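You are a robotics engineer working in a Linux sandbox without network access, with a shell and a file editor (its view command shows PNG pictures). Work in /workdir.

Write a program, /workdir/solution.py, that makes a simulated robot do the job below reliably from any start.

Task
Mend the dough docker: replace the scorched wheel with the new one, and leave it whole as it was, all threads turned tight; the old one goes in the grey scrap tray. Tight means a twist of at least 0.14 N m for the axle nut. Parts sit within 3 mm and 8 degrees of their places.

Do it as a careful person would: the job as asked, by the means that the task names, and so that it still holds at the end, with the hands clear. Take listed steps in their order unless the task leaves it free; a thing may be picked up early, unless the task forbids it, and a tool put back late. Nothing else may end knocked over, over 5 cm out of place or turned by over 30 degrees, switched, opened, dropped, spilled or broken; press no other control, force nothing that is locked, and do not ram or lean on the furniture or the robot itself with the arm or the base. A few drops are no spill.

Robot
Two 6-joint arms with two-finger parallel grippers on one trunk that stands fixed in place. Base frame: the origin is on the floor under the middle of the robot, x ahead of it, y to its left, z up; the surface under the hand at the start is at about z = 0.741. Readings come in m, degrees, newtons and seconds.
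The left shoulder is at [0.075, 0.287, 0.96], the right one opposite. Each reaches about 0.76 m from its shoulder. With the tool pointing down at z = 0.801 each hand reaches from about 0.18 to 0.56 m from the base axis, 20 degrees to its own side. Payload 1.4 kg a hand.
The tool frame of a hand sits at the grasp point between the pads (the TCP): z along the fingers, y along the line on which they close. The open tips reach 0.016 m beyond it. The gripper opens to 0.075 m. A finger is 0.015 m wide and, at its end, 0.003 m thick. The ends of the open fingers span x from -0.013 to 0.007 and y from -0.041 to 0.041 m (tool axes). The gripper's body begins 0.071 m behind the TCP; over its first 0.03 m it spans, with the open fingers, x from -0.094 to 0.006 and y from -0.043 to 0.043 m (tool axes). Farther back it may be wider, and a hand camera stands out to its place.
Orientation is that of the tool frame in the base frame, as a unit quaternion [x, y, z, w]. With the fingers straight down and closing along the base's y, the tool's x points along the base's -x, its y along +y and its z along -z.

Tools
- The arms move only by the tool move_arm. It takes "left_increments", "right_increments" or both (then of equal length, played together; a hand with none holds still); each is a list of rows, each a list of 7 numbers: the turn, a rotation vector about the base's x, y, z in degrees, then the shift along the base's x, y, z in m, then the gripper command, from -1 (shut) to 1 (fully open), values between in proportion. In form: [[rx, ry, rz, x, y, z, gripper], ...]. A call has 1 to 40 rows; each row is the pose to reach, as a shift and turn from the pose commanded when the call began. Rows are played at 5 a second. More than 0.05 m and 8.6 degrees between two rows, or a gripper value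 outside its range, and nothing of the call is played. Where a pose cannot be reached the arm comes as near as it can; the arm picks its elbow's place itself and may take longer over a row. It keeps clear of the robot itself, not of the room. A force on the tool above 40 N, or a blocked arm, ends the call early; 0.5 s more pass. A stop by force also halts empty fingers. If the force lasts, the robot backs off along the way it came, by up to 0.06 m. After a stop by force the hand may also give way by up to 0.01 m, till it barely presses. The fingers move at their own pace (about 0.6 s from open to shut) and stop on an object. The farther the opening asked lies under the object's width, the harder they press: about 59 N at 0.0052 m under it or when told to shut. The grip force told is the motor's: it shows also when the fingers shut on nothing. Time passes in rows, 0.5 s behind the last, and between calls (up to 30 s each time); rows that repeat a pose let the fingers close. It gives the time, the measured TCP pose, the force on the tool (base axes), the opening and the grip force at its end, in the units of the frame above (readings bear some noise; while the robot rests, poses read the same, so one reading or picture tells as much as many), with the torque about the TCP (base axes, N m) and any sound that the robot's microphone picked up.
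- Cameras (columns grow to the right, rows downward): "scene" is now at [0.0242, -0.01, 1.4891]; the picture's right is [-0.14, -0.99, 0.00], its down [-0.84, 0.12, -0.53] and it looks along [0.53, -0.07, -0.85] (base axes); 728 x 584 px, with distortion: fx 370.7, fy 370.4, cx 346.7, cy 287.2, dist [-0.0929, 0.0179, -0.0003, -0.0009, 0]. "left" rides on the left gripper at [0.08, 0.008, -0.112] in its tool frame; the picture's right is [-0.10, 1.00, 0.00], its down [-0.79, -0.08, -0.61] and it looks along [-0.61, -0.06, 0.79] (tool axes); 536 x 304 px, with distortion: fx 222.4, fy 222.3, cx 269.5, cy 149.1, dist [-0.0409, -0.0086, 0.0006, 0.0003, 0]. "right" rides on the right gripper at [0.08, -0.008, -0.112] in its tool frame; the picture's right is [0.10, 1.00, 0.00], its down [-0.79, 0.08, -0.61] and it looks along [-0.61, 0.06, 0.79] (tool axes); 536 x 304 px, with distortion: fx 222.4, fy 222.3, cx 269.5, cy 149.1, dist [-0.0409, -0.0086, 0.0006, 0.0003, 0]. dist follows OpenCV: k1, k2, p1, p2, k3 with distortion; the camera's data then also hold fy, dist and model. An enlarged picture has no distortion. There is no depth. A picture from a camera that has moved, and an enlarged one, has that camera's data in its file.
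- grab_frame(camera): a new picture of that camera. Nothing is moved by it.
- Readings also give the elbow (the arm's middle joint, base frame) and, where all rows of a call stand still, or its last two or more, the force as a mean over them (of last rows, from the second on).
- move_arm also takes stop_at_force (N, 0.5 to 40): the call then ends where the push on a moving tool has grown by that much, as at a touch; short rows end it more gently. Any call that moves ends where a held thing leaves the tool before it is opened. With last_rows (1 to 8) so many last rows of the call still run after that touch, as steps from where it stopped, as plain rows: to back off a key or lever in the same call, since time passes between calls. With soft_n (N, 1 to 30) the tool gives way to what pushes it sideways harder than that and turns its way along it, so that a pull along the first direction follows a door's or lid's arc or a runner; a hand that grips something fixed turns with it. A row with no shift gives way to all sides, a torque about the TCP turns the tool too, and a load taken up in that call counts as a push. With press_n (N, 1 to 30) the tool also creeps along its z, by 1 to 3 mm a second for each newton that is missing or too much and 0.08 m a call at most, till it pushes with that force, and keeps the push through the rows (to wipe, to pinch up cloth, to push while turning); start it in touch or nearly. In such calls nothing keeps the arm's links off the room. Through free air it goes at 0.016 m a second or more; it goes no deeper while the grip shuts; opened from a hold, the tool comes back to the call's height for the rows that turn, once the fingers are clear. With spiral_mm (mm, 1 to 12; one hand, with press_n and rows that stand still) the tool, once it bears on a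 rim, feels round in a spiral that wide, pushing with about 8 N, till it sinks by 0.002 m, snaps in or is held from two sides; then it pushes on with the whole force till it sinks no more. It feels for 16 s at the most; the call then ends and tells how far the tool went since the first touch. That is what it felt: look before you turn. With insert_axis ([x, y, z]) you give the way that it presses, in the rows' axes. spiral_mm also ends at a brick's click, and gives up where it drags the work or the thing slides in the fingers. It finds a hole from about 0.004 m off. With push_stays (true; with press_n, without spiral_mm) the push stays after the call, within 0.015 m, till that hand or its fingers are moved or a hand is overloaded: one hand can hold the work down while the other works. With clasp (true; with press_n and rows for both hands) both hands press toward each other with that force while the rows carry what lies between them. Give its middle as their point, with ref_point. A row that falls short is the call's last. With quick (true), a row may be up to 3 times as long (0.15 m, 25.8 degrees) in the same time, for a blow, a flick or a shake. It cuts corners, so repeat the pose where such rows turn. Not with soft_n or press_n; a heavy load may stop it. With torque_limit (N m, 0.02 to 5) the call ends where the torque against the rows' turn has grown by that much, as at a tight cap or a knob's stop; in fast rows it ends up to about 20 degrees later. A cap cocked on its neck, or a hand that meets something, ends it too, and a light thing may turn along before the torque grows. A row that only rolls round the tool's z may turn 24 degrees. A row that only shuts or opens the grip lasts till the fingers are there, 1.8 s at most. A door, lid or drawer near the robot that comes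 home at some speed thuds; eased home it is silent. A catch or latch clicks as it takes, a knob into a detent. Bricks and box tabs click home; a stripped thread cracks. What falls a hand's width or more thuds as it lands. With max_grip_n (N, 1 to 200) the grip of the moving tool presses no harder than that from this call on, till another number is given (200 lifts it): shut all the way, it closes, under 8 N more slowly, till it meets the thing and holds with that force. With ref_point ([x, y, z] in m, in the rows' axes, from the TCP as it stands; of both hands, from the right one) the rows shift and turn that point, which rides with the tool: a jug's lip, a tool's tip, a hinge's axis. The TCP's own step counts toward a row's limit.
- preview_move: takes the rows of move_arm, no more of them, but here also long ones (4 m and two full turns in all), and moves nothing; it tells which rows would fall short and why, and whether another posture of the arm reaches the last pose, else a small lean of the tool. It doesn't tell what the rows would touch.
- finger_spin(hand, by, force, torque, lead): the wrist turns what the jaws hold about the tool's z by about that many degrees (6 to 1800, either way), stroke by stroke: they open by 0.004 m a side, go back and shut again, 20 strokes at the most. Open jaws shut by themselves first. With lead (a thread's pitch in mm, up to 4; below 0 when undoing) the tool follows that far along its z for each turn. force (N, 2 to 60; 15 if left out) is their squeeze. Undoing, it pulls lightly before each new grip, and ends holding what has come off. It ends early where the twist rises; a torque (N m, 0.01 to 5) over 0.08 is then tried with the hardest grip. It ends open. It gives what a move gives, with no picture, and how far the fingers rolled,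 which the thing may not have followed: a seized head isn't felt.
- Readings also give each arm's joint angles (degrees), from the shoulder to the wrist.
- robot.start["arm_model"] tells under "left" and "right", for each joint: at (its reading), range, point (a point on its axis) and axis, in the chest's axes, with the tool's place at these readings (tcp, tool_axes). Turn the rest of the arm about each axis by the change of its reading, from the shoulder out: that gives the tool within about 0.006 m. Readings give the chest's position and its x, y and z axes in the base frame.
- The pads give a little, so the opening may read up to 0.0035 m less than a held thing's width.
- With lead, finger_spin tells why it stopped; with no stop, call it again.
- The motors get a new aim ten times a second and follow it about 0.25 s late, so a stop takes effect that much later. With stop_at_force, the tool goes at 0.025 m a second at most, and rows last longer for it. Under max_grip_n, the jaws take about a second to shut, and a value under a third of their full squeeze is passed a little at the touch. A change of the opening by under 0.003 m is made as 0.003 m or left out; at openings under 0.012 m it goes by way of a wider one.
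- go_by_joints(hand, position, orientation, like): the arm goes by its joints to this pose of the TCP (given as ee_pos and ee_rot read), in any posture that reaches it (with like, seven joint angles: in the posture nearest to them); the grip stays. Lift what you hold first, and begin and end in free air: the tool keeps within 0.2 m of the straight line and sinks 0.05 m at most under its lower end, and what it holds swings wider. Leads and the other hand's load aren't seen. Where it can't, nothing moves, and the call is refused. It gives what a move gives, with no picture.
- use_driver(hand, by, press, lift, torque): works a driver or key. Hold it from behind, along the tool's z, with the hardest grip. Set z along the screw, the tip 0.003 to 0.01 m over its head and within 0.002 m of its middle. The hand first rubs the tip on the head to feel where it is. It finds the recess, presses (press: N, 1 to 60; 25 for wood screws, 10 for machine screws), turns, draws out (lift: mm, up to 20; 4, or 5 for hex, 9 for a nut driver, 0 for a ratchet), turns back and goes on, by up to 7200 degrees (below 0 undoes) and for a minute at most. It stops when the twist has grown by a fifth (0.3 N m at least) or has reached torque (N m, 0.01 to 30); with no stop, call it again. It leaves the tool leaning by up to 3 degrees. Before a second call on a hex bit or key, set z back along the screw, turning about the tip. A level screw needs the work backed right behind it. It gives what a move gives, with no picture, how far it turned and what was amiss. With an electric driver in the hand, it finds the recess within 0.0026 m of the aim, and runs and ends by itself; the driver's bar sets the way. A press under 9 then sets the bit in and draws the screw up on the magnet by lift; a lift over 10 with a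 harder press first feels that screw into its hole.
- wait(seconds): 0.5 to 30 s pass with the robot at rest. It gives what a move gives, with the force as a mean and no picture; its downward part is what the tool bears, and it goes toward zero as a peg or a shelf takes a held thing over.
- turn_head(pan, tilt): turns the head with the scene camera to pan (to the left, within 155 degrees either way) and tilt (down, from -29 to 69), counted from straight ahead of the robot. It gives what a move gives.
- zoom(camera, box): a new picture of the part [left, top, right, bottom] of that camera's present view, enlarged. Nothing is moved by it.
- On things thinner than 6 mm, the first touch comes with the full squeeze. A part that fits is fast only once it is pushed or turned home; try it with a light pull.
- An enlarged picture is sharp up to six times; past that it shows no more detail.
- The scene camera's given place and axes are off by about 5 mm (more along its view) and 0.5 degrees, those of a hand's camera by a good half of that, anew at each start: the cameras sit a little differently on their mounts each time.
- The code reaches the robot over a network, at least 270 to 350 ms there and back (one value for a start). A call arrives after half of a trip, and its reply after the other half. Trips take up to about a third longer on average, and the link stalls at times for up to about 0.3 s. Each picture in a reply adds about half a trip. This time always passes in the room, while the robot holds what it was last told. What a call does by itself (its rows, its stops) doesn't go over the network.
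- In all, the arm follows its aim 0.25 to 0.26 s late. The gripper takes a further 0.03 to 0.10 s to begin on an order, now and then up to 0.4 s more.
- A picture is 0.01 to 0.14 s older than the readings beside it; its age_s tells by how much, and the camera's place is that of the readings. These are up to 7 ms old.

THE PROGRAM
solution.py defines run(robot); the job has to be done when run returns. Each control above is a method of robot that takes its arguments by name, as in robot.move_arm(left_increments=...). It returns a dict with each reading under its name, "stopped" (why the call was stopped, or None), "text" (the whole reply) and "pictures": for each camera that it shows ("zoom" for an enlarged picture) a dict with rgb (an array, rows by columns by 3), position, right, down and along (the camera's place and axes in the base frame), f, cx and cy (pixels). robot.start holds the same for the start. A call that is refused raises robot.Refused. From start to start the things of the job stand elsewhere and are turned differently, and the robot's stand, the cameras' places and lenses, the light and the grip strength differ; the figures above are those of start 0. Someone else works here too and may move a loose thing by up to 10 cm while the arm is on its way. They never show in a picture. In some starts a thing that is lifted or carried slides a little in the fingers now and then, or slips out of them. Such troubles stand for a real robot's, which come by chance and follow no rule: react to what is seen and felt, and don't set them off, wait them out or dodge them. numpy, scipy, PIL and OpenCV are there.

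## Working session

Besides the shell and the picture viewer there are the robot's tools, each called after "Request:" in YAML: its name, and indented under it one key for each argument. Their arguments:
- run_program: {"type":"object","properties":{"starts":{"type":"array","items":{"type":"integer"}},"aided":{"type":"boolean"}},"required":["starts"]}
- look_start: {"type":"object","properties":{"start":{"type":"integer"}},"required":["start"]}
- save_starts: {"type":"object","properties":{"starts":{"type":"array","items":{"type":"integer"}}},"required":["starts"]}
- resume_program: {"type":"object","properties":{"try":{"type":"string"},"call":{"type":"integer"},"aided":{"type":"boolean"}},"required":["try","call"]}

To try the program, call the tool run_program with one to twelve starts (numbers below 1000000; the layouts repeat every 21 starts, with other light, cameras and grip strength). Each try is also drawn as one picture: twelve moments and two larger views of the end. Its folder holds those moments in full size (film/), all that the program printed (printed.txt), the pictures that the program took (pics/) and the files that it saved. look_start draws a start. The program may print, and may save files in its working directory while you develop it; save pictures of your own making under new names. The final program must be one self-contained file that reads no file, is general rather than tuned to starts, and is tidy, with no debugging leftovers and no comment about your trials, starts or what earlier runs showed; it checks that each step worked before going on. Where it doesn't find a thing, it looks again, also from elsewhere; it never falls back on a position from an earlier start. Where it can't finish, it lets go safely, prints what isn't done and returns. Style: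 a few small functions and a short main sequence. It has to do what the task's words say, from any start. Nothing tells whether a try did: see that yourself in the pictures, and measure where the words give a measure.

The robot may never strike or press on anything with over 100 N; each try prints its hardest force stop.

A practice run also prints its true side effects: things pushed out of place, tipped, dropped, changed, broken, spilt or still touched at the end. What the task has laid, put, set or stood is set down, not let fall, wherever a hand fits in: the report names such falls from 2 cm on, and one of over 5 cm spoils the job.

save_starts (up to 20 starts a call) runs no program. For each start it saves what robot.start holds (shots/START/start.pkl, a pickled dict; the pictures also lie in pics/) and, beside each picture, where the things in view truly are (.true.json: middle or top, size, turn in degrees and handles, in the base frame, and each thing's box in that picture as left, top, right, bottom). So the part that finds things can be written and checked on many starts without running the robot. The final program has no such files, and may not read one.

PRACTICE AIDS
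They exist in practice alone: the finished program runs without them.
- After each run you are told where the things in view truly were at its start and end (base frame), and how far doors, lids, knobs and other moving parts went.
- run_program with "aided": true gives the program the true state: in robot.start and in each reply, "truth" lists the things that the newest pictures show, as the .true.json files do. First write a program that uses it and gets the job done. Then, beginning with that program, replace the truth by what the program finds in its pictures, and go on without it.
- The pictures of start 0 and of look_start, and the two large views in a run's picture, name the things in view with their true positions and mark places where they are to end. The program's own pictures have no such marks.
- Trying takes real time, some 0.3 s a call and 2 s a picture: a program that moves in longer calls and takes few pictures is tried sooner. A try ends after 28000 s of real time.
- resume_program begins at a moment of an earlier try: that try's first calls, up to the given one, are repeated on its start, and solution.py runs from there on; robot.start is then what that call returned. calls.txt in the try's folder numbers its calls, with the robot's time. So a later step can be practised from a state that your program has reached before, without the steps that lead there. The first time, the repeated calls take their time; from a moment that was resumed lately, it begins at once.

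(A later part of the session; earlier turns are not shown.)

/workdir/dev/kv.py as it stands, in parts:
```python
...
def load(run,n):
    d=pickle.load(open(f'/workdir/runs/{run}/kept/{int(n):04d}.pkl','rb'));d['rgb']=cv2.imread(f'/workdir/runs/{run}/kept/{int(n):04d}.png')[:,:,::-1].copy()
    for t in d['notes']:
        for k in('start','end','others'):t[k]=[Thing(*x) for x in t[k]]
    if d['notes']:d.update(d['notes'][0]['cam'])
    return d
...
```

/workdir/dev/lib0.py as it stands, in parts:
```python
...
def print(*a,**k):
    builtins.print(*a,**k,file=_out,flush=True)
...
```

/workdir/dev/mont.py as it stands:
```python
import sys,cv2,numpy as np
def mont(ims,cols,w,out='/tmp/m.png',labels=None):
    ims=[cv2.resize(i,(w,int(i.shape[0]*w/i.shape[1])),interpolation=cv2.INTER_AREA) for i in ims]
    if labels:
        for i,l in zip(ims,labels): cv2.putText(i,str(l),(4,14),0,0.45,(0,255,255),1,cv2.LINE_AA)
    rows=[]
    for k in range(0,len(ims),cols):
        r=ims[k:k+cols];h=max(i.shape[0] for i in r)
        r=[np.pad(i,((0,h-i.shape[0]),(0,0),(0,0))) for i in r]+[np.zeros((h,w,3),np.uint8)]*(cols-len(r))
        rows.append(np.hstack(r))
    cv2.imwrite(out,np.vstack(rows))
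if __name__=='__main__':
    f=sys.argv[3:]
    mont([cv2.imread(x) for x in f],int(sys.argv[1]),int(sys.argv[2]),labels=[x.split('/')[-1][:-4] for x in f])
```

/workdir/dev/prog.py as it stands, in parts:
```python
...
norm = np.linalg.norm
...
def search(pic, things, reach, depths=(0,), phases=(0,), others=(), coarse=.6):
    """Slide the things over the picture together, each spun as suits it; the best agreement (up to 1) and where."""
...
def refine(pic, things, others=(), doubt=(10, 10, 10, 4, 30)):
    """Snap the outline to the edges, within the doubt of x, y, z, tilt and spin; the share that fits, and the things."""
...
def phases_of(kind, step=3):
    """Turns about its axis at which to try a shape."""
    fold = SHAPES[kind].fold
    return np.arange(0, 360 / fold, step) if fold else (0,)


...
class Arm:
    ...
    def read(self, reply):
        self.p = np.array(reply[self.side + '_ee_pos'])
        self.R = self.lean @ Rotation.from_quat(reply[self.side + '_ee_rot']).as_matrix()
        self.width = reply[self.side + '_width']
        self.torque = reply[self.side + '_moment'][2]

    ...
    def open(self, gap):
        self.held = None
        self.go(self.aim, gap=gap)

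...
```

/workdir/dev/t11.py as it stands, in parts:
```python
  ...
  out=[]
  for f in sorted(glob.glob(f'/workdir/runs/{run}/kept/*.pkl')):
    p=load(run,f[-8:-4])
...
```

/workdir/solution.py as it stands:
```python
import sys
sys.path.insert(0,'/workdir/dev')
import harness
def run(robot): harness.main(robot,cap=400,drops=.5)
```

```bash
cd /workdir/dev; cat src/e_work.py; cat mk.sh build.sh
```

```text
# ---------------------------------------------------------------- moving parts about

def holder(bench):
    """The arm that has a part in its fingers, if any; fingers that are shut on anything else let go."""
    for arm in bench.arms:
        if arm.gap == 0 and not (arm.held and arm.grips(arm.held.kind)):
            arm.open(min(OPEN, arm.width + .016))
    return next((arm for arm in bench.arms if arm.held), None)


def grasp(arm, part, heading, pitch):
    if not arm.settle(*hand_pose(part.kind, part.p, heading, pitch)):
        raise Snag(f'the fingers did not get round the {part.kind}')
    arm.shut_on(part.kind)
    arm.hold(part)
    arm.held, arm.pitch = arm.held.moved(arm.held.p * [0, -1, 0]), pitch


def see_loose(bench, arm, name, part, reach):
    """Measure where a loose part lies; None if it is not about there."""
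    pic = arm.look(part.p, .03 + reach)
    fit, part = locate(pic, [part], reach, [bench.axle, *bench.stack(), *arm.fingers()])
    if fit > SEEN and looks_like(pic, part, name):
        bench.loose[name] = arm.level(pic, part)
        return bench.loose[name]
    return None


def take_up(bench, name, kind, arms, pitches, least):
    """Take a part off the table; whether one of the arms can get at it with one of the pitches."""
    for _ in range(6):
        if name not in bench.loose:
            find_part(bench, name, kind)
        part = bench.loose[name]
        way = bench.way_to_take(name, part, arms, pitches, least)
        if not way:
            return False
        travel(bench, way.arm, hand_pose(kind, *way[1:]), .04, HOLDS[kind].gap)
        seen = see_loose(bench, way.arm, name, part, .035)
        if not seen:
            del bench.loose[name]
        elif norm(seen.p - part.p) < .005:
            way.arm.table = seen.p[2] - HOLDS[kind].base * MM
            grasp(way.arm, seen, way.heading, way.pitch)
            del bench.loose[name]
            rise(bench, way.arm, seen.p[2] + .04, step=.008)
            return True
    raise Snag(f'the {name} could not be taken up')


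def set_down(bench, name, way, gap):
    """Lower the part in the hand until it rests, let go, and look where it lies."""
    arm = way.arm
    p, R = hand_pose(arm.held.kind, way.p + (arm.table - bench.table) * UP, way.heading, way.pitch)
    if not arm.settle(p + .012 * UP, R) or arm.lower(p - .02 * UP, R):
        raise Snag(f'the {name} did not come to rest where it should')
    bench.loose[name] = part = Thing(arm.held.kind, arm.in_hand()[0].p)
    arm.open(gap)
    rise(bench, arm, p[2] + .04, step=.008)
    if not see_loose(bench, arm, name, part, .015):
        del bench.loose[name]


def park(bench, name, near, also=None):
    """Put the part in the hand on a spot of the table that is seen to be bare."""
    arm = holder(bench)
    for _ in range(4):
        way = bench.way_to_park(arm, arm.held.kind, near, also)
        if not way:
            break
        travel(bench, arm, hand_pose(arm.held.kind, *way[1:]), .07)
        patch = at_height(way.p, 0) + grid(*[np.linspace(-.03, .03, 13)] * 2, arm.table)
        taken = roughness(arm.look(way.p, .05), patch) > 1.5
        if taken.sum() < 6:
            return set_down(bench, name, way, HOLDS[arm.held.kind].gap)
        bench.clutter = np.vstack([bench.clutter, patch[taken]])
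    raise Snag(f'no free spot was found for the {name}')


def fetch(bench, name, kind, arm, pitch):
    """Have an arm hold a part with this pitch, by way of the table if it is held or can be reached only otherwise."""
    def handy(way):
        return bench.way_to_take(name, Thing(kind, way.p), [arm], [pitch])

    for _ in range(5):
        if holder(bench):
            if arm.holds_for(pitch):
                return
            park(bench, name, arm.shoulder * [1, .3, 0] + [.32, 0, 0], handy)
        elif not (take_up(bench, name, kind, [arm], [pitch], ROOMY)
                  or take_up(bench, name, kind, bench.arms, PITCHES, CRAMPED)):
            break
    bench.loose.pop(name, None)
    raise Snag(f'the {name} cannot be reached')


def lies_in_tray(bench):
    pics = overview(bench)
    find_tray(bench, pics)
    find_part(bench, SCRAP, 'wheel', pics)
    return (abs((bench.loose[SCRAP].p - bench.tray.p) @ bench.tray.R)[:2] < [.055, .035]).all()


def scrap(bench):
    """Lay the scorched wheel in the scrap tray, unless it is seen to lie there."""
    for _ in range(8):
        if not holder(bench) and lies_in_tray(bench):
            return
        way = bench.way_into_tray()
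        if not way:
            raise Snag('the scrap tray is out of reach')
        if not way.arm.holds_for(way.pitch):
            fetch(bench, SCRAP, 'wheel', way.arm, min(way.pitch, PITCH))
            continue
        travel(bench, way.arm, hand_pose('wheel', *way[1:]), .05)
        shift = see_tray(bench, way.arm)
        if norm(shift) < .012:
            set_down(bench, SCRAP, way._replace(p=way.p + shift), TRAY_GAP)
    raise Snag('the scorched wheel is not in the tray')


# ---------------------------------------------------------------- the parts on the axle

def name_at(level):
    return f'{kind_at(level)} {level // 2 + 1}'


def hover_over_axle(bench, kind):
    """Open fingers above the axle; their heading."""
    heading = bench.arm.heading(bench.axle.p)
    travel(bench, bench.arm, hand_pose(kind, bench.axle.p, heading, PITCH), .025, HOLDS[kind].gap)
    return heading


def lift_of_level(bench, level):
    """Look whether the part of the top level is on the axle; how far above its seat, or None."""
    hover_over_axle(bench, kind_at(level))
    bench.count = level
    pic = see_axle(bench, [on_axle(bench.axle, level)])
    return lift_over(bench, pic, on_axle(bench.axle, level))


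def take_off(bench, level, name):
    """Draw the top part off the axle and, unless it is scrap, put it by."""
    arm = bench.arm
    if not holder(bench):
        lift = lift_of_level(bench, level)
        if lift is None:
            return find_part(bench, name, kind_at(level))
        grasp(arm, on_axle(bench.axle, level).moved(lift * UP), arm.heading(bench.axle.p), PITCH)
    rise(bench, arm, bench.cruise, step=.006)
    if name != SCRAP:
        park(bench, name, bench.axle.p)


def carry_pose(arm, p, heading):
    """Pose of the tool that has the part in its fingers upright at p."""
    R = tool_axes(heading, PITCH)
    R = righting(R @ arm.held.R[:, 2]) @ R
    return p - R @ arm.held.p, R


def slide_on(bench, seat):
    """Bring the hole of the part in the hand over the axle and lower it to a seat (a function of the axle)."""
    arm, kind = bench.arm, bench.arm.held.kind
    heading, over = arm.heading(bench.axle.p), (HOLDS[kind].base + 14) * MM
    travel(bench, arm, carry_pose(arm, bench.axle.p, heading), over)
    for _ in range(5):
        see_held(arm)
        see_axle(bench)
        part, = arm.in_hand()
        if norm((part.p - bench.axle.p)[:2]) < .002 and part.R[2, 2] > np.cos(np.radians(2)):
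            break
        arm.settle(*carry_pose(arm, bench.axle.p + over * UP, heading))
    p, R = carry_pose(arm, at_height(bench.axle.p, seat(bench.axle).p[2]), heading)
    for radius in (0, .002, .003, .004):
        if radius:
            arm.go(*((arm.aim[0] + radius * turn(UP * a)[0], arm.aim[1]) for a in range(0, 361, 40)), arm.aim)
        arm.lower(p - .004 * UP, R)
        if arm.p[2] < p[2] + .003:
            return
    rise(bench, arm, bench.cruise, step=.006)
    raise Snag(f'the {kind} caught on the axle')


def put_on(bench, level, name):
    """Put a part on the axle and see that it sits on the one below."""
    arm, kind = bench.arm, kind_at(level)
    lift = None if holder(bench) or name in bench.loose else lift_of_level(bench, level)
    if lift is None or lift > .002:
        if lift is None:
            fetch(bench, name, kind, arm, PITCH)
        else:
            grasp(arm, on_axle(bench.axle, level).moved(lift * UP), arm.heading(bench.axle.p), PITCH)
            rise(bench, arm, bench.cruise, step=.006)
        slide_on(bench, lambda axle: on_axle(axle, level))
        arm.open(HOLDS[kind].gap)
        rise(bench, arm, bench.cruise)
        lift = lift_of_level(bench, level)
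    if lift is None or lift > .002:
        raise Snag(f'the {name} is not on its seat')
    bench.count = level + 1


# ---------------------------------------------------------------- the nut

def grip_nut(bench, direction, steps, squeeze=SQUEEZE):
    """Grip the nut ready to turn it a quarter about the axle (direction 1 undoes); the poses of that turn."""
    arm, nut = bench.arm, bench.stack()[0]
    first, *headings = arm.heading(nut.p) + direction * np.linspace(-45, 45, steps + 1)
    arm.go(hand_pose('nut', nut.p, first, PITCH), gap=HOLDS['nut'].gap)
    arm.trim()
    arm.shut_on('nut', squeeze)
    press = .003 if direction < 0 and bench.nut > NUT_FREE - .002 else .001
    return [hand_pose('nut', nut.p - press * UP, heading, PITCH) for heading in headings]


def spin_nut(bench, direction, quarters, **options):
    """Turn the nut by quarters until it resists, and measure how high it is; the twist read after each free quarter."""
    arm, nut, twists = bench.arm, bench.stack()[0], []
    for _ in range(quarters):
        free = arm.move(*grip_nut(bench, direction, 12), **options)
        twist = arm.torque
        arm.open(HOLDS['nut'].gap)
        if not free:
            break
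        twists.append(twist)
    arm.go(hand_pose('nut', nut.p, arm.heading(nut.p), PITCH))
    if see_nut(bench) is None:
        raise Snag('the nut is not to be seen on the axle')
    return twists


def fingers_round_nut(bench):
    """Bring the open fingers round the nut; whether it is on the axle."""
    heading = hover_over_axle(bench, 'nut')
    if see_nut(bench) is None:
        return False
    hover_over_axle(bench, 'nut')
    if not bench.arm.settle(*hand_pose('nut', bench.stack()[0].p, heading, PITCH)):
        raise Snag('the fingers did not get round the nut')
    return True


def unscrew(bench):
    """Turn the nut until it has risen off its thread, and take hold of it."""
    for _ in range(12):
        before = bench.nut
        spin_nut(bench, 1, 4 if before < NUT_FREE - MM else 2)
        if NUT_FREE - MM < bench.nut < before + .3 * MM:
            grasp(bench.arm, bench.stack()[0], bench.arm.heading(bench.axle.p), PITCH)
            bench.nut = None
            return
    raise Snag('the nut does not come loose')


def take_nut_off(bench):
    if not holder(bench):
        if not fingers_round_nut(bench):
            return find_part(bench, NUT, 'nut')
        unscrew(bench)
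    rise(bench, bench.arm, bench.cruise, step=.005)
    park(bench, NUT, bench.axle.p)


def screw_down(bench):
    """Turn the nut down until it bears on the top wheel; the twist that is read while it runs free."""
    idle, stalls = [], 0
    while stalls < 3:
        before = bench.nut
        twists = spin_nut(bench, -1, 4, torque_limit=TIGHT)
        idle += twists
        if bench.nut < NUT_TIGHT + .4 * MM:
            return np.median(idle or [.1])
        stalls += bench.nut > before - .5 * MM
    unscrew(bench)
    rise(bench, bench.arm, bench.cruise, step=.005)
    raise Snag('the nut did not take the thread')


def tighten(bench, idle):
    """Turn the nut on in small steps until the twist is surely more than is asked."""
    arm = bench.arm
    for squeeze in (SQUEEZE, SQUEEZE, 1.5 * SQUEEZE, 2 * SQUEEZE):
        over = 0
        for pose in grip_nut(bench, -1, 30, squeeze):
            arm.go(pose)
            over += arm.torque - idle > 2.2 * TIGHT
            if over == 2:
                break
        arm.open(HOLDS['nut'].gap)
        if over == 2:
            return
    raise Snag('the nut does not get tight')


def put_nut_on(bench):
    arm = bench.arm
    if holder(bench) or NUT in bench.loose or not fingers_round_nut(bench):
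        fetch(bench, NUT, 'nut', arm, PITCH)
        slide_on(bench, lambda axle: nut_on(axle, NUT_FREE))
        arm.open(HOLDS['nut'].gap)
        bench.nut = NUT_FREE
        spin_nut(bench, -1, 0)
    tighten(bench, screw_down(bench))
    spin_nut(bench, -1, 0)
    if abs(bench.nut - NUT_TIGHT) > MM:
        raise Snag('the nut is not down on the wheels')


# ---------------------------------------------------------------- the job

def clear_away(bench):
    """Put down whatever a hand still holds, and take both arms off the work."""
    if holder(bench):
        park(bench, 'part in the hand', bench.axle.p)
    for arm in bench.arms:
        step_aside(bench, arm)


def plan(bench):
    """The steps of the job: what each does, its function and that function's arguments."""
    upper = [(level, name_at(level)) for level in range(bench.scorched + 1, LEVELS)]
    return [('take the nut off', take_nut_off),
            *((f'take off the {name}', take_off, level, name) for level, name in [*upper[::-1], (bench.scorched, SCRAP)]),
            ('lay the scorched wheel in the tray', scrap),
            *((f'put on the {name}', put_on, level, name) for level, name in [(bench.scorched, NEW), *upper]),
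            ('screw the nut on tight', put_nut_on),
            ('see that the scorched wheel is still in the tray', scrap)]


def attempt(bench, step, *args):
    """Whether a step worked; each begins with what it finds, so after a snag it is simply begun again."""
    for _ in range(6):
        try:
            step(bench, *args)
            return True
        except (Snag, bench.robot.Refused) as snag:
            print(f'Snag: {snag}.')
    return False


def run(robot):
    bench = Bench(robot)
    if attempt(bench, survey):
        steps = plan(bench)
        while steps and attempt(bench, *steps[0][1:]):
            del steps[0]
        print(f'Not done: {"; ".join(step[0] for step in steps)}.' if steps else 'The docker is mended.')
    else:
        print('Not done: nothing was changed, as not all of the things were found.')
    attempt(bench, clear_away)
#!/bin/sh
# usage: mk.sh "args for main"
/workdir/dev/build.sh
printf "import sys\nsys.path.insert(0,'/workdir/dev')\nimport harness\ndef run(robot): harness.main(robot,$1)\n" > /workdir/solution.py
cd /workdir/dev; python3 -c "import prog"
#!/bin/sh
cd /workdir/dev; cat src/[a-z]_*.py > prog.py
```

```bash
cd /workdir/dev; cat harness.py; echo ------; cat kv.py; echo -----; cat ed.py sh.sh ev.py; ls /workdir; ls /workdir/runs 2>/dev/null | tail -30; nproc
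```

```text
"""Development wrapper: logs calls, keeps pictures with overlays, saves checkpoints for resume_program."""
import sys,os,pickle,time,traceback,json
import numpy as np,cv2
sys.path.insert(0,'/workdir/dev')
import prog
from prog import *
np.set_printoptions(precision=1,suppress=True,linewidth=250,floatmode='fixed')
OUT=open('out.txt','w')
def log(*a): print(*a,file=OUT,flush=True)
class G: n=0;cap=9999;bench=None;truth=[];depth=0;clock=0;last={}
SKIP=('clock','left_','right_','chest','head')
class Proxy:
    def __init__(s,robot): s._r=robot;s.start=robot.start;s.Refused=robot.Refused
    def __getattr__(s,name):
        f=getattr(s._r,name)
        def call(**k):
            G.n+=1
            if G.n>G.cap:log('WATCHDOG');raise Stop
            t0=time.time()
            try:r=f(**k);G.real=time.time()-t0
            except Exception as e: log(f'#{G.n} {name} REFUSED',e);raise
            if r.get('truth'):
                G.truth=r['truth'];c=true_changes(False)
                if c:log('      SIDE',c)
            G.clock=r.get('clock',G.clock)
            for c,p in r.get('pictures',{}).items(): p['n']=G.n
            G.reply=r;G.k=k
            if name=='preview_move' and 'short' in r['text']:log(f'   #{G.n} preview',r['text'][:150])
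            return r
        return call
def true_changes(parts=True):
    out=[];last=G.last.setdefault(parts,[])
    for t in G.truth:
        if 'centre' in t and any(w in t['name'] for w in('wheel','spacer','nut'))==parts:
            key=(t['name'],*t['centre'],t['yaw'],t['tilt']);multi=key[0] in('spacer','spiked wheel')
            if not any(k[0]==key[0] and max(abs(a-b) for a,b in zip(k[1:4],key[1:4]))<.0015 and (abs(k[4]-key[4])<2 or multi) and abs(k[5]-key[5])<2 for k in last):
                if any(k[0]==key[0] for k in last) and G.n>30:out.append('%s %.3f %.3f %.3f y%d t%d'%key)
                last[:]=[k for k in last if multi or k[0]!=key[0]]+[key]
    return '; '.join(out)
def wrap_(obj,name,after):
    f=getattr(obj,name)
    def g(*a,**k):
        r=f(*a,**k)
        try:after(r,*a,**k)
        except Exception:log('HOOK',traceback.format_exc()[-300:])
        return r
    setattr(obj,name,g)
def after_move(ok,arm,*poses,**k):
    if not poses:return
    r=G.reply;h=arm.side;ex=[l for l in r['text'].split('\n') if 'joints allow' not in l and not l.startswith(SKIP)]
    log(f"   #{G.n} {h[0]} {next(n for n in(sys._getframe(i).f_code.co_name for i in range(4,9)) if n not in('go','new_move'))} t{G.clock:.0f}/{G.real:.0f} p",arm.p*1e3,'lag',(arm.aim[0]-arm.p)*1e3,turn_vector(arm.aim[1]@arm.R.T),'h%.0f'%bearing(-arm.R[:,0]),'F',np.array(r[h+'_ft_force']),'Mz %.2f w %.1f'%(arm.torque,arm.width*1e3),'' if ex else r['stopped'] or '',ex or '')
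def overlay(pic,things,others,text):
    im=np.ascontiguousarray(pic['rgb'][:,:,::-1]);P,*_=visible_outline(pic,things,others)
    for u in project(pic,P)[::2]:cv2.circle(im,tuple(int(x*16) for x in u),9,(0,255,0),-1,cv2.LINE_AA,4)
    cv2.putText(im,text,(4,im.shape[0]-6),0,.45,(0,255,255),1,cv2.LINE_AA);return im
def after_search(r,pic,things,*a,**k): G.score=r[0]
def after_refine(r,pic,things,others=(),*a,**k):
    who=sys._getframe(2).f_code.co_name;who=sys._getframe(3).f_code.co_name if who=='locate' else who;who='see_axle' if who=='<genexpr>' else who;t=r[1][0]
    log(f"  *{pic.get('n')} {who} {t.kind} score {G.score:.2f} fit {r[0]:.2f} p",t.p*1e3,'tilt',np.degrees(t.R[:2,2]),'yaw %.0f'%bearing(t.R[:,0]))
    os.makedirs('fits',exist_ok=True);G.fits=getattr(G,'fits',0)+1
    cv2.imwrite(f"fits/{pic.get('n',0):04d}_{G.fits:03d}_{who}.jpg",overlay(pic,r[1],others,f'{t.kind} {G.score:.2f} {r[0]:.2f}'))
    keep(pic,dict(who=who,start=[tuple(x) for x in things],end=[tuple(x) for x in r[1]],others=[tuple(x) for x in others],fit=r[0],score=G.score))
KEPT={}
def keep(pic,note=None):
    os.makedirs('kept',exist_ok=True);n=pic.get('n',0)
    if n not in KEPT:
        cv2.imwrite(f'kept/{n:04d}.png',pic['rgb'][:,:,::-1]);KEPT[n]=dict({k:v for k,v in pic.items() if isinstance(k,str) and k!='rgb'},notes=[])
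    if note:KEPT[n]['notes'].append(dict(note,cam={k:pic[k] for k in('position',*AXES)}))
    pickle.dump(KEPT[n],open(f'kept/{n:04d}.pkl','wb'))
wrap_(prog.Arm,'move',after_move);wrap_(prog,'search',after_search);wrap_(prog,'refine',after_refine)
wrap_(prog.Arm,'look',lambda r,*a:keep(r));wrap_(prog,'scene_zoom',lambda r,*a:keep(r))
wrap_(prog.Arm,'level',lambda r,arm,*a:log('      lean',turn_vector(arm.lean),'p',r.p*1e3))
wrap_(prog.Arm,'open',lambda r,*a,**k:(lambda c:c and log('      TRUE',c))(true_changes()))
wrap_(prog,'overview',lambda r,*a,**k:(lambda c:c and log('      TRUE',c))(true_changes()))
wrap_(prog,'lift_over',lambda r,*a,**k:log('      lift',r and round(r*1e3,2)))
wrap_(prog,'roughness',lambda r,pic,pts:pts.shape[0]<20 and log('      rough max %.2f n>1.5: %d'%(r.max(),(r>1.5).sum())))
def after_way(w,bench,ways,kind,gap,but,*a,**k):
    log('   way',sys._getframe(2).f_code.co_name,kind,w and (w.arm.side,str(w.p*1e3),'swing %.0f'%(w.heading-w.arm.heading(w.p)),w.pitch,str(np.array(bench.room(w.arm,[hand_pose(kind,*w[1:])],gap,but)).ravel()*1e3)))
wrap_(prog.Bench,'best_way',after_way)
def after_looks(r,pic,part,name,others=()):
    if sys._getframe(3).f_code.co_name in('find_part','take_up','set_down'):
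        face=colour(pic,part,*{'nut':(10,9),'wheel':(12,6),'spacer':(9.5,6)}[part.kind]);log('      looks',name,r,'face',np.exp(face),'rel %.2f %.2f %.2f'%tuple(face-colour(pic,part,SHAPES[part.kind].size+14,-6)))
wrap_(prog,'looks_like',after_looks)
def inject(rate,seed):
    rng=np.random.default_rng(seed);move=prog.Arm.move;rows=prog.Arm.rows;G.let=None
    def new_rows(arm,poses):
        r=rows(arm,poses)
        if G.let:
            for row in list(r.values())[0][-3:]:row[6]=G.let
        return r
    def new_move(arm,*poses,**k):
        if arm.held and len(poses)==1:
            (p0,R0),(p,R)=arm.aim,poses[0];d=norm(p-p0)
            if d>.03 and rng.random()<rate*d*(1.5 if arm.held.kind=='nut' else 1):
                f=rng.uniform(.25,1);G.let=min(1,(arm.width+.012)/OPEN*2-1)
                move(arm,(p0+f*(p-p0),turn(f*turn_vector(R@R0.T))@R0),**k);G.let=None
                move(arm,arm.aim);log('INJECT',arm.held.kind,'at',arm.p*1e3,'from',p0*1e3,'axle',G.bench.axle.p*1e3);return False
        return move(arm,*poses,**k)
    prog.Arm.move=new_move;prog.Arm.rows=new_rows
class Pk(pickle.Pickler):
    def persistent_id(s,o): return 'robot' if isinstance(o,Proxy) else None
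class Un(pickle.Unpickler):
    def persistent_load(s,i): return G.robot
class Stop(Exception):pass
def main(robot,resume=None,until=99,after=None,cap=350,drops=0):
    if drops:inject(drops,int(abs(robot.start['left_ee_pos'][0])*1e5+robot.start['pictures']['scene']['rgb'].sum()))
    G.robot=Proxy(robot);attempt=prog.attempt;G.step=0;t0=time.time()
    prog.print=lambda *a:(log('PRINT',*a),a[0].startswith('Snag') or print(a[0][:90]))
    first=0
    if resume:
        ck=Un(open(f'/workdir/runs/{resume[0]}/ck/{resume[1]}.pkl','rb')).load();G.n=ck['n'];first=resume[1];prog.Bench=lambda r:ck['bench']
    def att(bench,step,*args):
        G.bench=bench
        if G.depth:return attempt(bench,step,*args)
        i=G.step;G.step+=1
        if i<first:return True
        prog.Bench=type(bench);os.makedirs('ck',exist_ok=True);Pk(open(f'ck/{i}.pkl','wb')).dump(dict(n=G.n,bench=bench))
        log(f'== {i} {step.__name__} {args} call {G.n} t{G.clock:.0f} real {time.time()-t0:.0f}s cpu {time.process_time():.0f}s')
        G.cap=G.n+cap
        if i>until:raise Stop
        G.depth+=1
        try:return attempt(bench,step,*args)
        finally:G.depth-=1
    prog.attempt=att
    try:prog.run(G.robot)
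    except Stop:pass
    except Exception as e:log(traceback.format_exc());print('CRASH',repr(e))
    if after:after(G.bench)
    log(f'== end call {G.n} t{G.clock:.0f} real {time.time()-t0:.0f}s cpu {time.process_time():.0f}s')
------
"""load kept pictures; big overlays"""
import sys,pickle,cv2,numpy as np
sys.path.insert(0,'/workdir/dev')
from prog import *
from mont import mont
np.set_printoptions(precision=1,suppress=True,linewidth=250,floatmode='fixed')
def load(run,n):
    d=pickle.load(open(f'/workdir/runs/{run}/kept/{int(n):04d}.pkl','rb'));d['rgb']=cv2.imread(f'/workdir/runs/{run}/kept/{int(n):04d}.png')[:,:,::-1].copy()
    for t in d['notes']:
        for k in('start','end','others'):t[k]=[Thing(*x) for x in t[k]]
    if d['notes']:d.update(d['notes'][0]['cam'])
    return d
def big(pic,things,others=(),W=780,dots=True,pad=12):
    P,*_=visible_outline(pic,things,others);uv=project(pic,P);lo=np.maximum(uv.min(0)-pad,0).astype(int);hi=(uv.max(0)+pad).astype(int)
    im=pic['rgb'][lo[1]:hi[1],lo[0]:hi[0],::-1];s=W/max(im.shape[:2]);im=cv2.resize(im,None,fx=s,fy=s,interpolation=cv2.INTER_CUBIC)
    if dots:
        for u in (uv-lo+.5)*s-.5:cv2.circle(im,tuple(int(x*16) for x in u),14,(0,255,0),-1,cv2.LINE_AA,4)
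    return np.pad(im,((0,W-im.shape[0]),(0,W-im.shape[1]),(0,0)))
if __name__=='__main__':
    ims=[]
    for n in sys.argv[2:]:
        n,*k=n.split(':');p=load(sys.argv[1],n);t=p['notes'][int(k[0]) if k else 0];p.update(t['cam']);ims+=[big(p,t['end'],t['others'])]
        if len(sys.argv)==3:ims+=[big(p,t['end'],t['others'],dots=False)]
    mont(ims,min(len(ims),3),780 if len(ims)<3 else 520)
-----
def sub(f,*pairs):
    f='/workdir/dev/src/'+f;s=open(f).read()
    for a,b in pairs:
        assert s.count(a)==1,(f,s.count(a),a[:70])
        s=s.replace(a,b)
    open(f,'w').write(s)
def cut(f,a,b,new):
    f='/workdir/dev/src/'+f;s=open(f).read();i=s.index(a);j=s.index(b,i+1) if b else len(s);open(f,'w').write(s[:i]+new+s[j:])
#!/bin/sh
# usage: sh.sh RUN from to   (call numbers)
awk -v a=$2 -v b=$3 '{ if (match($0,/^ +[#*][0-9]+/)) { n=substr($0,RSTART,RLENGTH); gsub(/[^0-9]/,"",n); n=n+0 } if (n>=a && n<=b) print }' /workdir/runs/$1/out.txt | sed -E 's/ t[0-9]+\/[0-9]+//; s/\[ +/[/g; s/ +/ /g; s/(lag \[[^]]*\]) \[[^]]*\]/\1/' | cut -c1-${4:-260}
import re,glob,sys
for f in sorted(sum((glob.glob(f'/workdir/runs/{a}*/out.txt') for a in sys.argv[1:]),[])):
    n=0;out=[];want=0;last=None
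    for l in open(f):
        m=re.match(r'\s+[#*](\d+)',l)
        if m:n=m[1]
        if l.startswith('=='):step=l.split()[1]
        if l.startswith('INJECT'):
            v=[list(map(float,x.split())) for x in re.findall(r'\[([^]]*)\]',l)];out.append(f"\n  [{step}]#{n} INJ {l.split()[1]} h{v[0][2]-v[2][2]+150:.0f} d{((v[0][0]-v[2][0])**2+(v[0][1]-v[2][1])**2)**.5:.0f}");want=1;last='inj'
        elif 'left the tool' in l and last!='inj' and 'drops' not in l:pass
        if 'TRUE' in l and want:out.append('-> '+l.strip()[5:].replace('0.',''));want=0
        if l.startswith('PRINT Snag'):
            t=l.strip()[12:]
            if 'slipped' in t:
                if last!='inj':out.append(f"\n  [{step}]#{n} SLIP {t.split()[1]}");want=1
            else:out.append(f'#{n}'+('' if t==last else f' [{step}] {t}'))
            last=t
        if 'WATCHDOG' in l or 'HOOK' in l or 'Traceback' in l:out.append(l.strip())
    print(f.split('/')[-2],l.strip()[3:],' '.join(out))
dev
pics
runs
shots
solution.py
start0
014_start4
015_start2
016_start2
017_start2
018_start0
018_start4
020_start10
021_start10
021_start14
021_start17
021_start19
021_start5
021_start6
021_start7
021_start8
022_start0
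023_start0
024_start21
025_start21
025_start22
025_start24
025_start28
025_start29
025_start30
025_start32
025_start33
025_start34
025_start36
025_start37
025_start39
2
```

```bash
cd /workdir/dev; ./sh.sh 025_start21 1 40 200; for r in /workdir/runs/025_*; do echo $(basename $r) $(grep -m3 'see_axle' $r/out.txt | sed -E 's/ +/ /g' | cut -c1-100 | tr '\n' '|'); done
```

```text
 #1 l calibrate p [304.5 152.3 1029.7] lag [-0.2 -0.1 0.0] h0 F [-0.3 0.0 0.6] Mz 0.00 w 75.1 
 *2 calibrate finger score 0.86 fit 0.91 p [308.3 184.8 1026.0] tilt [2.6 -1.8] yaw -180
 #3 r calibrate p [297.5 -157.7 1031.5] lag [-0.1 0.2 0.0] h-0 F [0.3 0.2 -0.1] Mz -0.06 w 75.1 
 *4 calibrate finger score 0.90 fit 0.87 p [300.4 -119.4 1032.7] tilt [0.8 0.2] yaw 180
 #5 l step_aside p [268.2 478.3 1000.2] lag [1.8 1.7 -0.2] h40 F [-1.5 -2.5 -1.8] Mz 0.06 w 75.1 
 #6 r step_aside p [268.0 -477.6 999.5] lag [2.0 -2.4 0.5] h-40 F [-1.5 0.6 -1.6] Mz -0.03 w 75.1 
 *11 find_docker wheel score 0.41 fit 0.59 p [500.8 32.6 881.0] tilt [-0.2 -0.3] yaw 28
 *12 find_tray tray score 0.97 fit 0.50 p [381.4 -287.3 735.4] tilt [-0.0 -0.3] yaw 83
 *13 find_part wheel score 0.59 fit 0.62 p [475.9 230.5 742.0] tilt [0.3 -0.3] yaw 34
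 looks new wheel True face [164.0 172.0 170.0] rel 0.10 0.12 0.09
 way way_to_take nut ('left', '[500.8 32.5 898.6]', 'swing 0', 30, '[25.0 30.0]')
 #15 l travel p [497.0 36.8 950.5] lag [-1.1 -1.4 -2.0] h-31 F [-5.9 3.6 -0.8] Mz -0.02 w 48.1 
 #16 l travel p [497.3 37.3 944.7] lag [-1.4 -1.9 -4.4] h-31 F [0.2 -1.0 0.2] Mz 0.01 w 48.1 
 *17 see_axle nut score 0.41 fit 0.55 p [495.1 12.0 917.4] tilt [-5.2 1.3] yaw 39
 *18 see_axle wheel score 0.37 fit 0.38 p [498.7 8.6 896.4] tilt [-2.5 1.5] yaw 55
PRINT Snag: the axle was not seen.
 #19 l calibrate p [497.3 37.4 944.6] lag [-1.4 -2.0 -4.3] h-31 F [0.5 0.0 0.1] Mz -0.01 w 48.1 
 *20 calibrate finger score 0.88 fit 0.88 p [509.5 58.4 944.5] tilt [24.9 -14.7] yaw 149
 #21 r calibrate p [267.7 -477.7 999.6] lag [2.3 -2.3 0.4] h-40 F [-0.4 0.3 -0.2] Mz -0.03 w 75.1 
 *22 calibrate finger score 0.91 fit 0.86 p [291.8 -448.6 999.4] tilt [7.3 -6.4] yaw 140
 #23 l rise p [496.5 37.3 950.3] lag [-0.6 -1.9 -1.8] h-31 F [-1.2 1.0 0.2] Mz 0.00 w 48.1 
 #24 l step_aside p [270.0 479.9 1000.1] lag [0.0 0.1 -0.1] h40 F [-2.0 -2.7 -2.5] Mz 0.00 w 48.1 
 *27 find_docker wheel score 0.42 fit 0.59 p [500.3 32.6 881.7] tilt [-0.2 -0.4] yaw 28
 *28 find_tray tray score 0.96 fit 0.53 p [381.0 -287.3 736.8] tilt [-0.1 -0.1] yaw 83
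 *29 find_part wheel score 0.58 fit 0.62 p [475.7 230.5 742.4] tilt [0.3 -0.3] yaw 34
 looks new wheel True face [163.0 172.0 169.0] rel 0.10 0.12 0.09
 way way_to_take nut ('left', '[500.2 32.5 899.3]', 'swing 0', 30, '[25.0 30.0]')
 #31 l travel p [496.9 35.7 951.4] lag [-1.6 -0.3 -2.2] h-31 F [-4.4 2.8 -1.3] Mz 0.01 w 48.1 
 #32 l travel p [496.0 35.9 944.1] lag [-0.7 -0.5 -3.0] h-31 F [2.1 -1.0 0.8] Mz 0.01 w 48.1 
 *33 see_axle nut score 0.38 fit 0.52 p [497.0 4.6 916.7] tilt [-3.4 2.0] yaw 36
 *34 see_axle wheel score 0.37 fit 0.65 p [499.6 2.8 897.5] tilt [-4.9 2.6] yaw 57
 lean [2.6 4.9 0.0] p [495.6 4.9 895.9]
== 1 take_nut_off () call 34 t102 real 269s cpu 66s
 #35 l rise p [495.6 35.5 966.3] lag [-0.3 -0.1 -2.9] h-31 F [-2.2 1.4 -1.7] Mz 0.03 w 48.1 
 #36 l travel p [490.6 8.7 960.2] lag [0.3 -0.6 3.2] h-34 F [3.6 -2.8 0.2] Mz 0.02 w 48.1 
 #37 l travel p [490.6 8.8 953.0] lag [0.3 -0.7 2.2] h-34 F [1.7 -2.1 0.2] Mz 0.00 w 48.1 
 *38 see_axle wheel score 0.52 fit 0.68 p [494.4 4.4 899.6] tilt [0.0 0.1] yaw 57
 lean [2.8 4.9 0.0] p [494.5 4.5 899.6]
 *38 lift_over nut score 0.82 fit 0.77 p [494.4 4.5 918.2] tilt [0.2 -0.0] yaw 73
 lift 1.05
 #39 l travel p [489.9 8.5 953.3] lag [-0.1 -0.8 5.6] h-34 F [-0.2 -0.1 -0.6] Mz 0.00 w 48.1 
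 #40 l settle p [491.1 9.2 934.4] lag [-1.3 -1.5 1.7] h-34 F [0.4 -0.8 1.5] Mz 0.07 w 48.1 
025_start21 *17 see_axle nut score 0.41 fit 0.55 p [495.1 12.0 917.4] tilt [-5.2 1.3] yaw 39| *18 see_axle wheel score 0.37 fit 0.38 p [498.7 8.6 896.4] tilt [-2.5 1.5] yaw 55| *33 see_axle nut score 0.38 fit 0.52 p [497.0 4.6 916.7] tilt [-3.4 2.0] yaw 36|
025_start22 *19 see_axle nut score 0.52 fit 0.68 p [505.8 18.1 910.7] tilt [-1.8 0.3] yaw 42| *20 see_axle wheel score 0.48 fit 0.73 p [506.2 18.1 893.4] tilt [-1.7 0.4] yaw 18| *22 see_axle wheel score 0.50 fit 0.74 p [504.8 18.2 893.2] tilt [0.1 0.0] yaw 18|
025_start24 *17 see_axle nut score 0.46 fit 0.52 p [501.3 99.3 902.8] tilt [0.0 2.9] yaw 17| *18 see_axle wheel score 0.43 fit 0.68 p [503.3 97.1 882.8] tilt [-0.9 3.7] yaw 9| *20 see_axle wheel score 0.59 fit 0.69 p [502.7 102.8 882.6] tilt [0.2 0.1] yaw 9|
025_start28 *18 see_axle nut score 0.49 fit 0.71 p [459.0 134.0 901.4] tilt [-1.1 -1.4] yaw 26| *19 see_axle wheel score 0.52 fit 0.68 p [459.0 134.8 884.4] tilt [-1.2 -1.4] yaw 38| src_021 see_axle wheel score 0.54 fit 0.69 p [458.4 133.6 884.9] tilt [ 0.0 -0.1] yaw 38|
025_start29 *19 see_axle nut score 0.49 fit 0.73 p [441.8 272.1 901.3] tilt [3.8 0.7] yaw 29| *20 see_axle wheel score 0.44 fit 0.74 p [440.7 271.7 883.8] tilt [3.7 0.7] yaw 12| *22 see_axle wheel score 0.51 fit 0.72 p [444.8 272.3 885.0] tilt [ 0.1 -0.1] yaw 12|
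025_start30 *18 see_axle nut score 0.43 fit 0.48 p [492.3 115.6 893.7] tilt [2.2 1.0] yaw 15| *19 see_axle wheel score 0.45 fit 0.62 p [492.6 114.9 874.6] tilt [1.1 1.4] yaw 7| src_021 see_axle wheel score 0.51 fit 0.64 p [494.3 118.2 874.6] tilt [0.2 0.2] yaw 7|
025_start32 *18 see_axle nut score 0.47 fit 0.61 p [535.1 245.4 904.5] tilt [1.8 2.3] yaw 17| *19 see_axle wheel score 0.43 fit 0.75 p [536.7 244.3 884.6] tilt [2.4 2.2] yaw 4| src_021 see_axle wheel score 0.50 fit 0.77 p [539.7 249.0 884.9] tilt [0.1 0.1] yaw 4|
025_start33 *17 see_axle nut score 0.52 fit 0.55 p [528.1 73.4 904.3] tilt [ 1.8 -1.1] yaw 35| *18 see_axle wheel score 0.50 fit 0.69 p [528.5 73.2 885.1] tilt [ 0.7 -0.5] yaw 27| *20 see_axle wheel score 0.52 fit 0.70 p [529.3 72.8 885.0] tilt [ 0.0 -0.0] yaw 27|
025_start34 *17 see_axle nut score 0.45 fit 0.53 p [498.3 89.1 900.9] tilt [ 0.2 -0.8] yaw 29| *18 see_axle wheel score 0.48 fit 0.72 p [500.0 88.4 880.8] tilt [-1.1 -0.3] yaw 1| *20 see_axle wheel score 0.54 fit 0.72 p [498.7 88.2 880.5] tilt [-0.1 -0.1] yaw 1|
025_start36 *18 see_axle nut score 0.50 fit 0.68 p [437.8 307.9 908.2] tilt [0.2 2.4] yaw 34| *19 see_axle wheel score 0.47 fit 0.68 p [437.9 307.2 890.5] tilt [0.2 2.6] yaw 16| src_021 see_axle wheel score 0.50 fit 0.69 p [438.1 311.1 890.1] tilt [0.2 0.2] yaw 17|
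025_start37 *18 see_axle nut score 0.51 fit 0.67 p [511.9 167.0 902.3] tilt [-0.6 0.6] yaw 46| *19 see_axle wheel score 0.49 fit 0.69 p [513.1 166.4 883.6] tilt [-0.8 0.8] yaw 26| src_021 see_axle wheel score 0.51 fit 0.73 p [512.1 167.6 883.5] tilt [-0.0 0.1] yaw 26|
025_start39 *18 see_axle nut score 0.53 fit 0.75 p [519.8 170.3 901.0] tilt [-1.8 0.9] yaw 27| *19 see_axle wheel score 0.47 fit 0.76 p [520.1 170.2 883.8] tilt [-1.9 1.0] yaw 9| src_021 see_axle wheel score 0.54 fit 0.74 p [518.8 172.0 884.1] tilt [-0.0 -0.0] yaw 10|
```

```bash
cd /workdir/dev; cat > t15.py <<'E'
from kv import *
import time
def locate2(pic, things, reach, others, doubt=(10, 10, 10, 4, 30)):
    out=[]
    for k in range(3):
        depths = np.linspace(-reach, reach, 2 * int(reach / .006) + 3)
        score, things = search(pic, things, reach, depths, max((phases_of(thing.kind) for thing in things), key=len), others)
        fit, things = refine(pic, things, others, doubt)
        print('   ',k,'%.2f %.2f'%(score,fit),things[0].p*1e3,np.degrees(things[0].R[:2,2]))
        reach=.005
for n in (17,18,33,34):
    p=load('025_start21',n);t=p['notes'][0];print(n,t['fit'],t['score'],len(t['start']))
    t0=time.time();locate2(p,t['start'],.007,t['others']);print(time.time()-t0)
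E
python3 t15.py; python3 kv.py 025_start21 17 18 33
```

```text
17 0.5503649635036496 0.40640658 5
    0 0.39 0.54 [495.4  11.7 917.4] [-4.8  1.3]
    1 0.50 0.55 [495.4  11.8 917.4] [-4.9  1.3]
    2 0.49 0.54 [495.4  11.8 917.4] [-4.9  1.3]
1.3879964351654053
18 0.37575757575757573 0.36567035 4
    0 0.38 0.36 [499.2   7.7 895.4] [-1.1  1.7]
    1 0.41 0.69 [498.3   9.8 898.0] [-4.9  2.5]
    2 0.51 0.69 [498.3   9.8 898.1] [-4.9  2.5]
0.9160933494567871
33 0.5227606461086637 0.3824852 5
    0 0.38 0.51 [496.9   4.5 916.7] [-3.2  2.0]
    1 0.48 0.53 [496.9   4.6 916.7] [-3.2  2.0]
    2 0.48 0.53 [496.9   4.6 916.7] [-3.2  2.0]
1.4195213317871094
34 0.6548856548856549 0.36841333 4
    0 0.39 0.38 [499.9   1.6 895.6] [-1.8  1.1]
    1 0.42 0.66 [499.7   2.8 897.5] [-4.9  2.6]
    2 0.53 0.66 [499.6   2.8 897.5] [-4.9  2.6]
1.001169204711914
```

View /tmp/m.png

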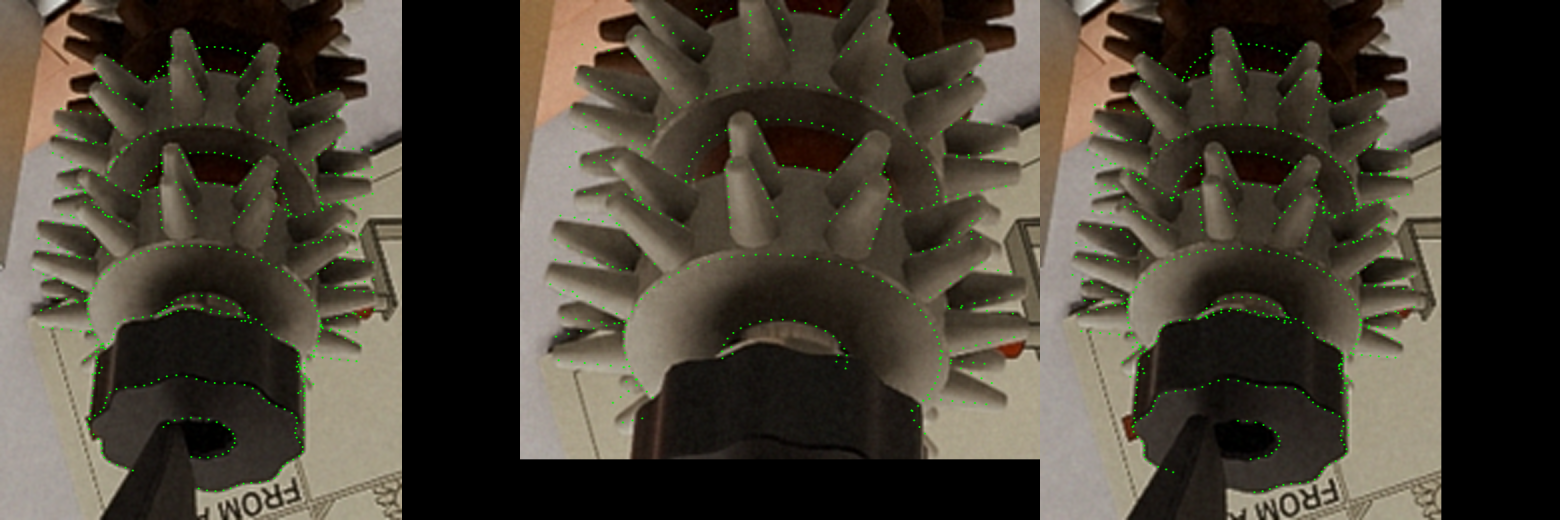

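```bash
cd /workdir/dev; cat > t16.py <<'E'
from kv import *
import glob,os
for r in sorted(glob.glob('/workdir/runs/02[15]_*')):
    run=os.path.basename(r);out=[]
    L=open(r+'/out.txt').read().split('\n')
    import re
    side={}
    s='?'
    for l in L:
        m=re.match(r'\s+#(\d+) ([lr]) ',l)
        if m:s=m[2]
        m=re.match(r'\s+\*(\d+) ',l)
        if m:side[int(m[1])]=s
    for f in sorted(glob.glob(r+'/kept/*.pkl')):
        d=pickle.load(open(f,'rb'))
        for t in d['notes']:
            if t['who'] in('see_loose','see_tray','see_axle') and t['fit']>.42:
                e=(t['end'][0][1]-t['start'][0][1])*1e3
                if norm(e)>9:out.append('%s%s %s%s'%(side.get(d['n']),d['n'],t['who'][4],np.round(e).astype(int)))
    print(run,' '.join(out).replace('  ',' '))
E
python3 t16.py
```

```text
021_start10 
021_start14 
021_start17 
021_start19 l351 l[-7 11 7]
021_start5 
021_start6 
021_start7 
021_start8 
025_start21 r298 l[ 2 5 -8]
025_start22 
025_start24 
025_start28 
025_start29 
025_start30 
025_start32 
025_start33 
025_start34 
025_start36 
025_start37 
025_start39 
```

```bash
cd /workdir/dev; cat > t16.py <<'E'
import glob,os,re,numpy as np
for r in sorted(glob.glob('/workdir/runs/02[15]_*')):
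    run=os.path.basename(r);out=[];w=None;tray=None;sh=None
    for l in open(r+'/out.txt'):
        m=re.search(r"way way_to_take (\w+) \('(\w+)', '\[([^]]*)\]",l)
        if m:w=(m[2][0],np.array(m[3].split(),float),m[1]);continue
        m=re.match(r'\s+#(\d+) ([lr]) ',l)
        if m:s=m[2]
        m=re.match(r'\s+\*(\d+) (\w+) (\w+) score (\S+) fit (\S+) p \[([^]]*)\]',l)
        if not m:continue
        p=np.array(m[6].split(),float)
        if m[2]=='find_tray' and tray is None:tray=p
        if m[2]=='see_tray' and tray is not False:out.append('%s TRAY%s'%(s,np.round(p-tray-sh).astype(int)));tray=False
        if w and m[2] in('see_loose','see_axle'):
            e=p-w[1]
            if sh is None:sh=e
            if np.linalg.norm(e)>6 and float(m[5])>.45:out.append('%s %s%s'%(w[0],m[2][4:]if m[2]=='see_axle' else w[2],np.round(e).astype(int)))
            w=None
    print(run,re.sub(r'\[ +','[',re.sub(' +',' ',' '.join(out))))
E
python3 t16.py
```

```text
021_start10 l axle[-3 -9 10] r wheel[6 14 -11] r TRAY[-3 2 -7]
021_start14 l axle[-3 5 -3] l TRAY[0 -14 -1]
021_start17 l axle[6 2 -5] l TRAY[-1 2 1]
021_start19 l axle[7 0 1] l TRAY[-10 -19 10] r wheel[-14 23 6] l wheel[-3 -5 -1]
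021_start5 l axle[5 -2 11] l TRAY[-4 -4 5]
021_start6 l axle[-2 -6 -8] l TRAY[5 -1 3]
021_start7 l axle[6 -1 -5] r wheel[2 -4 4] r wheel[-2 5 -10]
021_start8 l axle[0 4 -16] l TRAY[-2 12 8]
025_start21 l axle[-6 -20 19] l axle[-3 -28 17] l TRAY[-2 5 14] r wheel[-5 -2 2] r wheel[18 41 -12] r wheel[5 27 -11] l wheel[4 14 3]
025_start22 l axle[3 -7 -3] r wheel[8 10 -11] r TRAY[-5 12 -8]
025_start24 l axle[5 -6 5] r wheel[-2 3 -5] r TRAY[4 3 -9]
025_start28 l axle[1 -5 6] l TRAY[-4 -2 5]
025_start29 l axle[7 -3 -13] l TRAY[6 10 13] l wheel[1 6 4] l nut[0 -37 31] l nut[20 -24 -5]
025_start30 l axle[7 -2 -2] l TRAY[1 -2 2]
025_start32 l axle[-5 -4 -6] r wheel[-2 -8 3] r wheel[-6 0 4] r TRAY[6 -1 -1] l nut[1 2 -6] l nut[3 5 -5]
025_start33 l axle[-3 -5 -2] r TRAY[2 4 1]
025_start34 l axle[9 -2 3] r wheel[-5 9 -1] r TRAY[3 0 -5]
025_start36 l axle[5 -6 -1] l nut[-24 7 -1]
025_start37 l axle[9 -6 0] l TRAY[-7 -8 4]
025_start39 l axle[3 -1 13] r wheel[4 12 -8] r wheel[-1 3 -5] r wheel[-4 4 -6] r TRAY[-3 4 -6]
```

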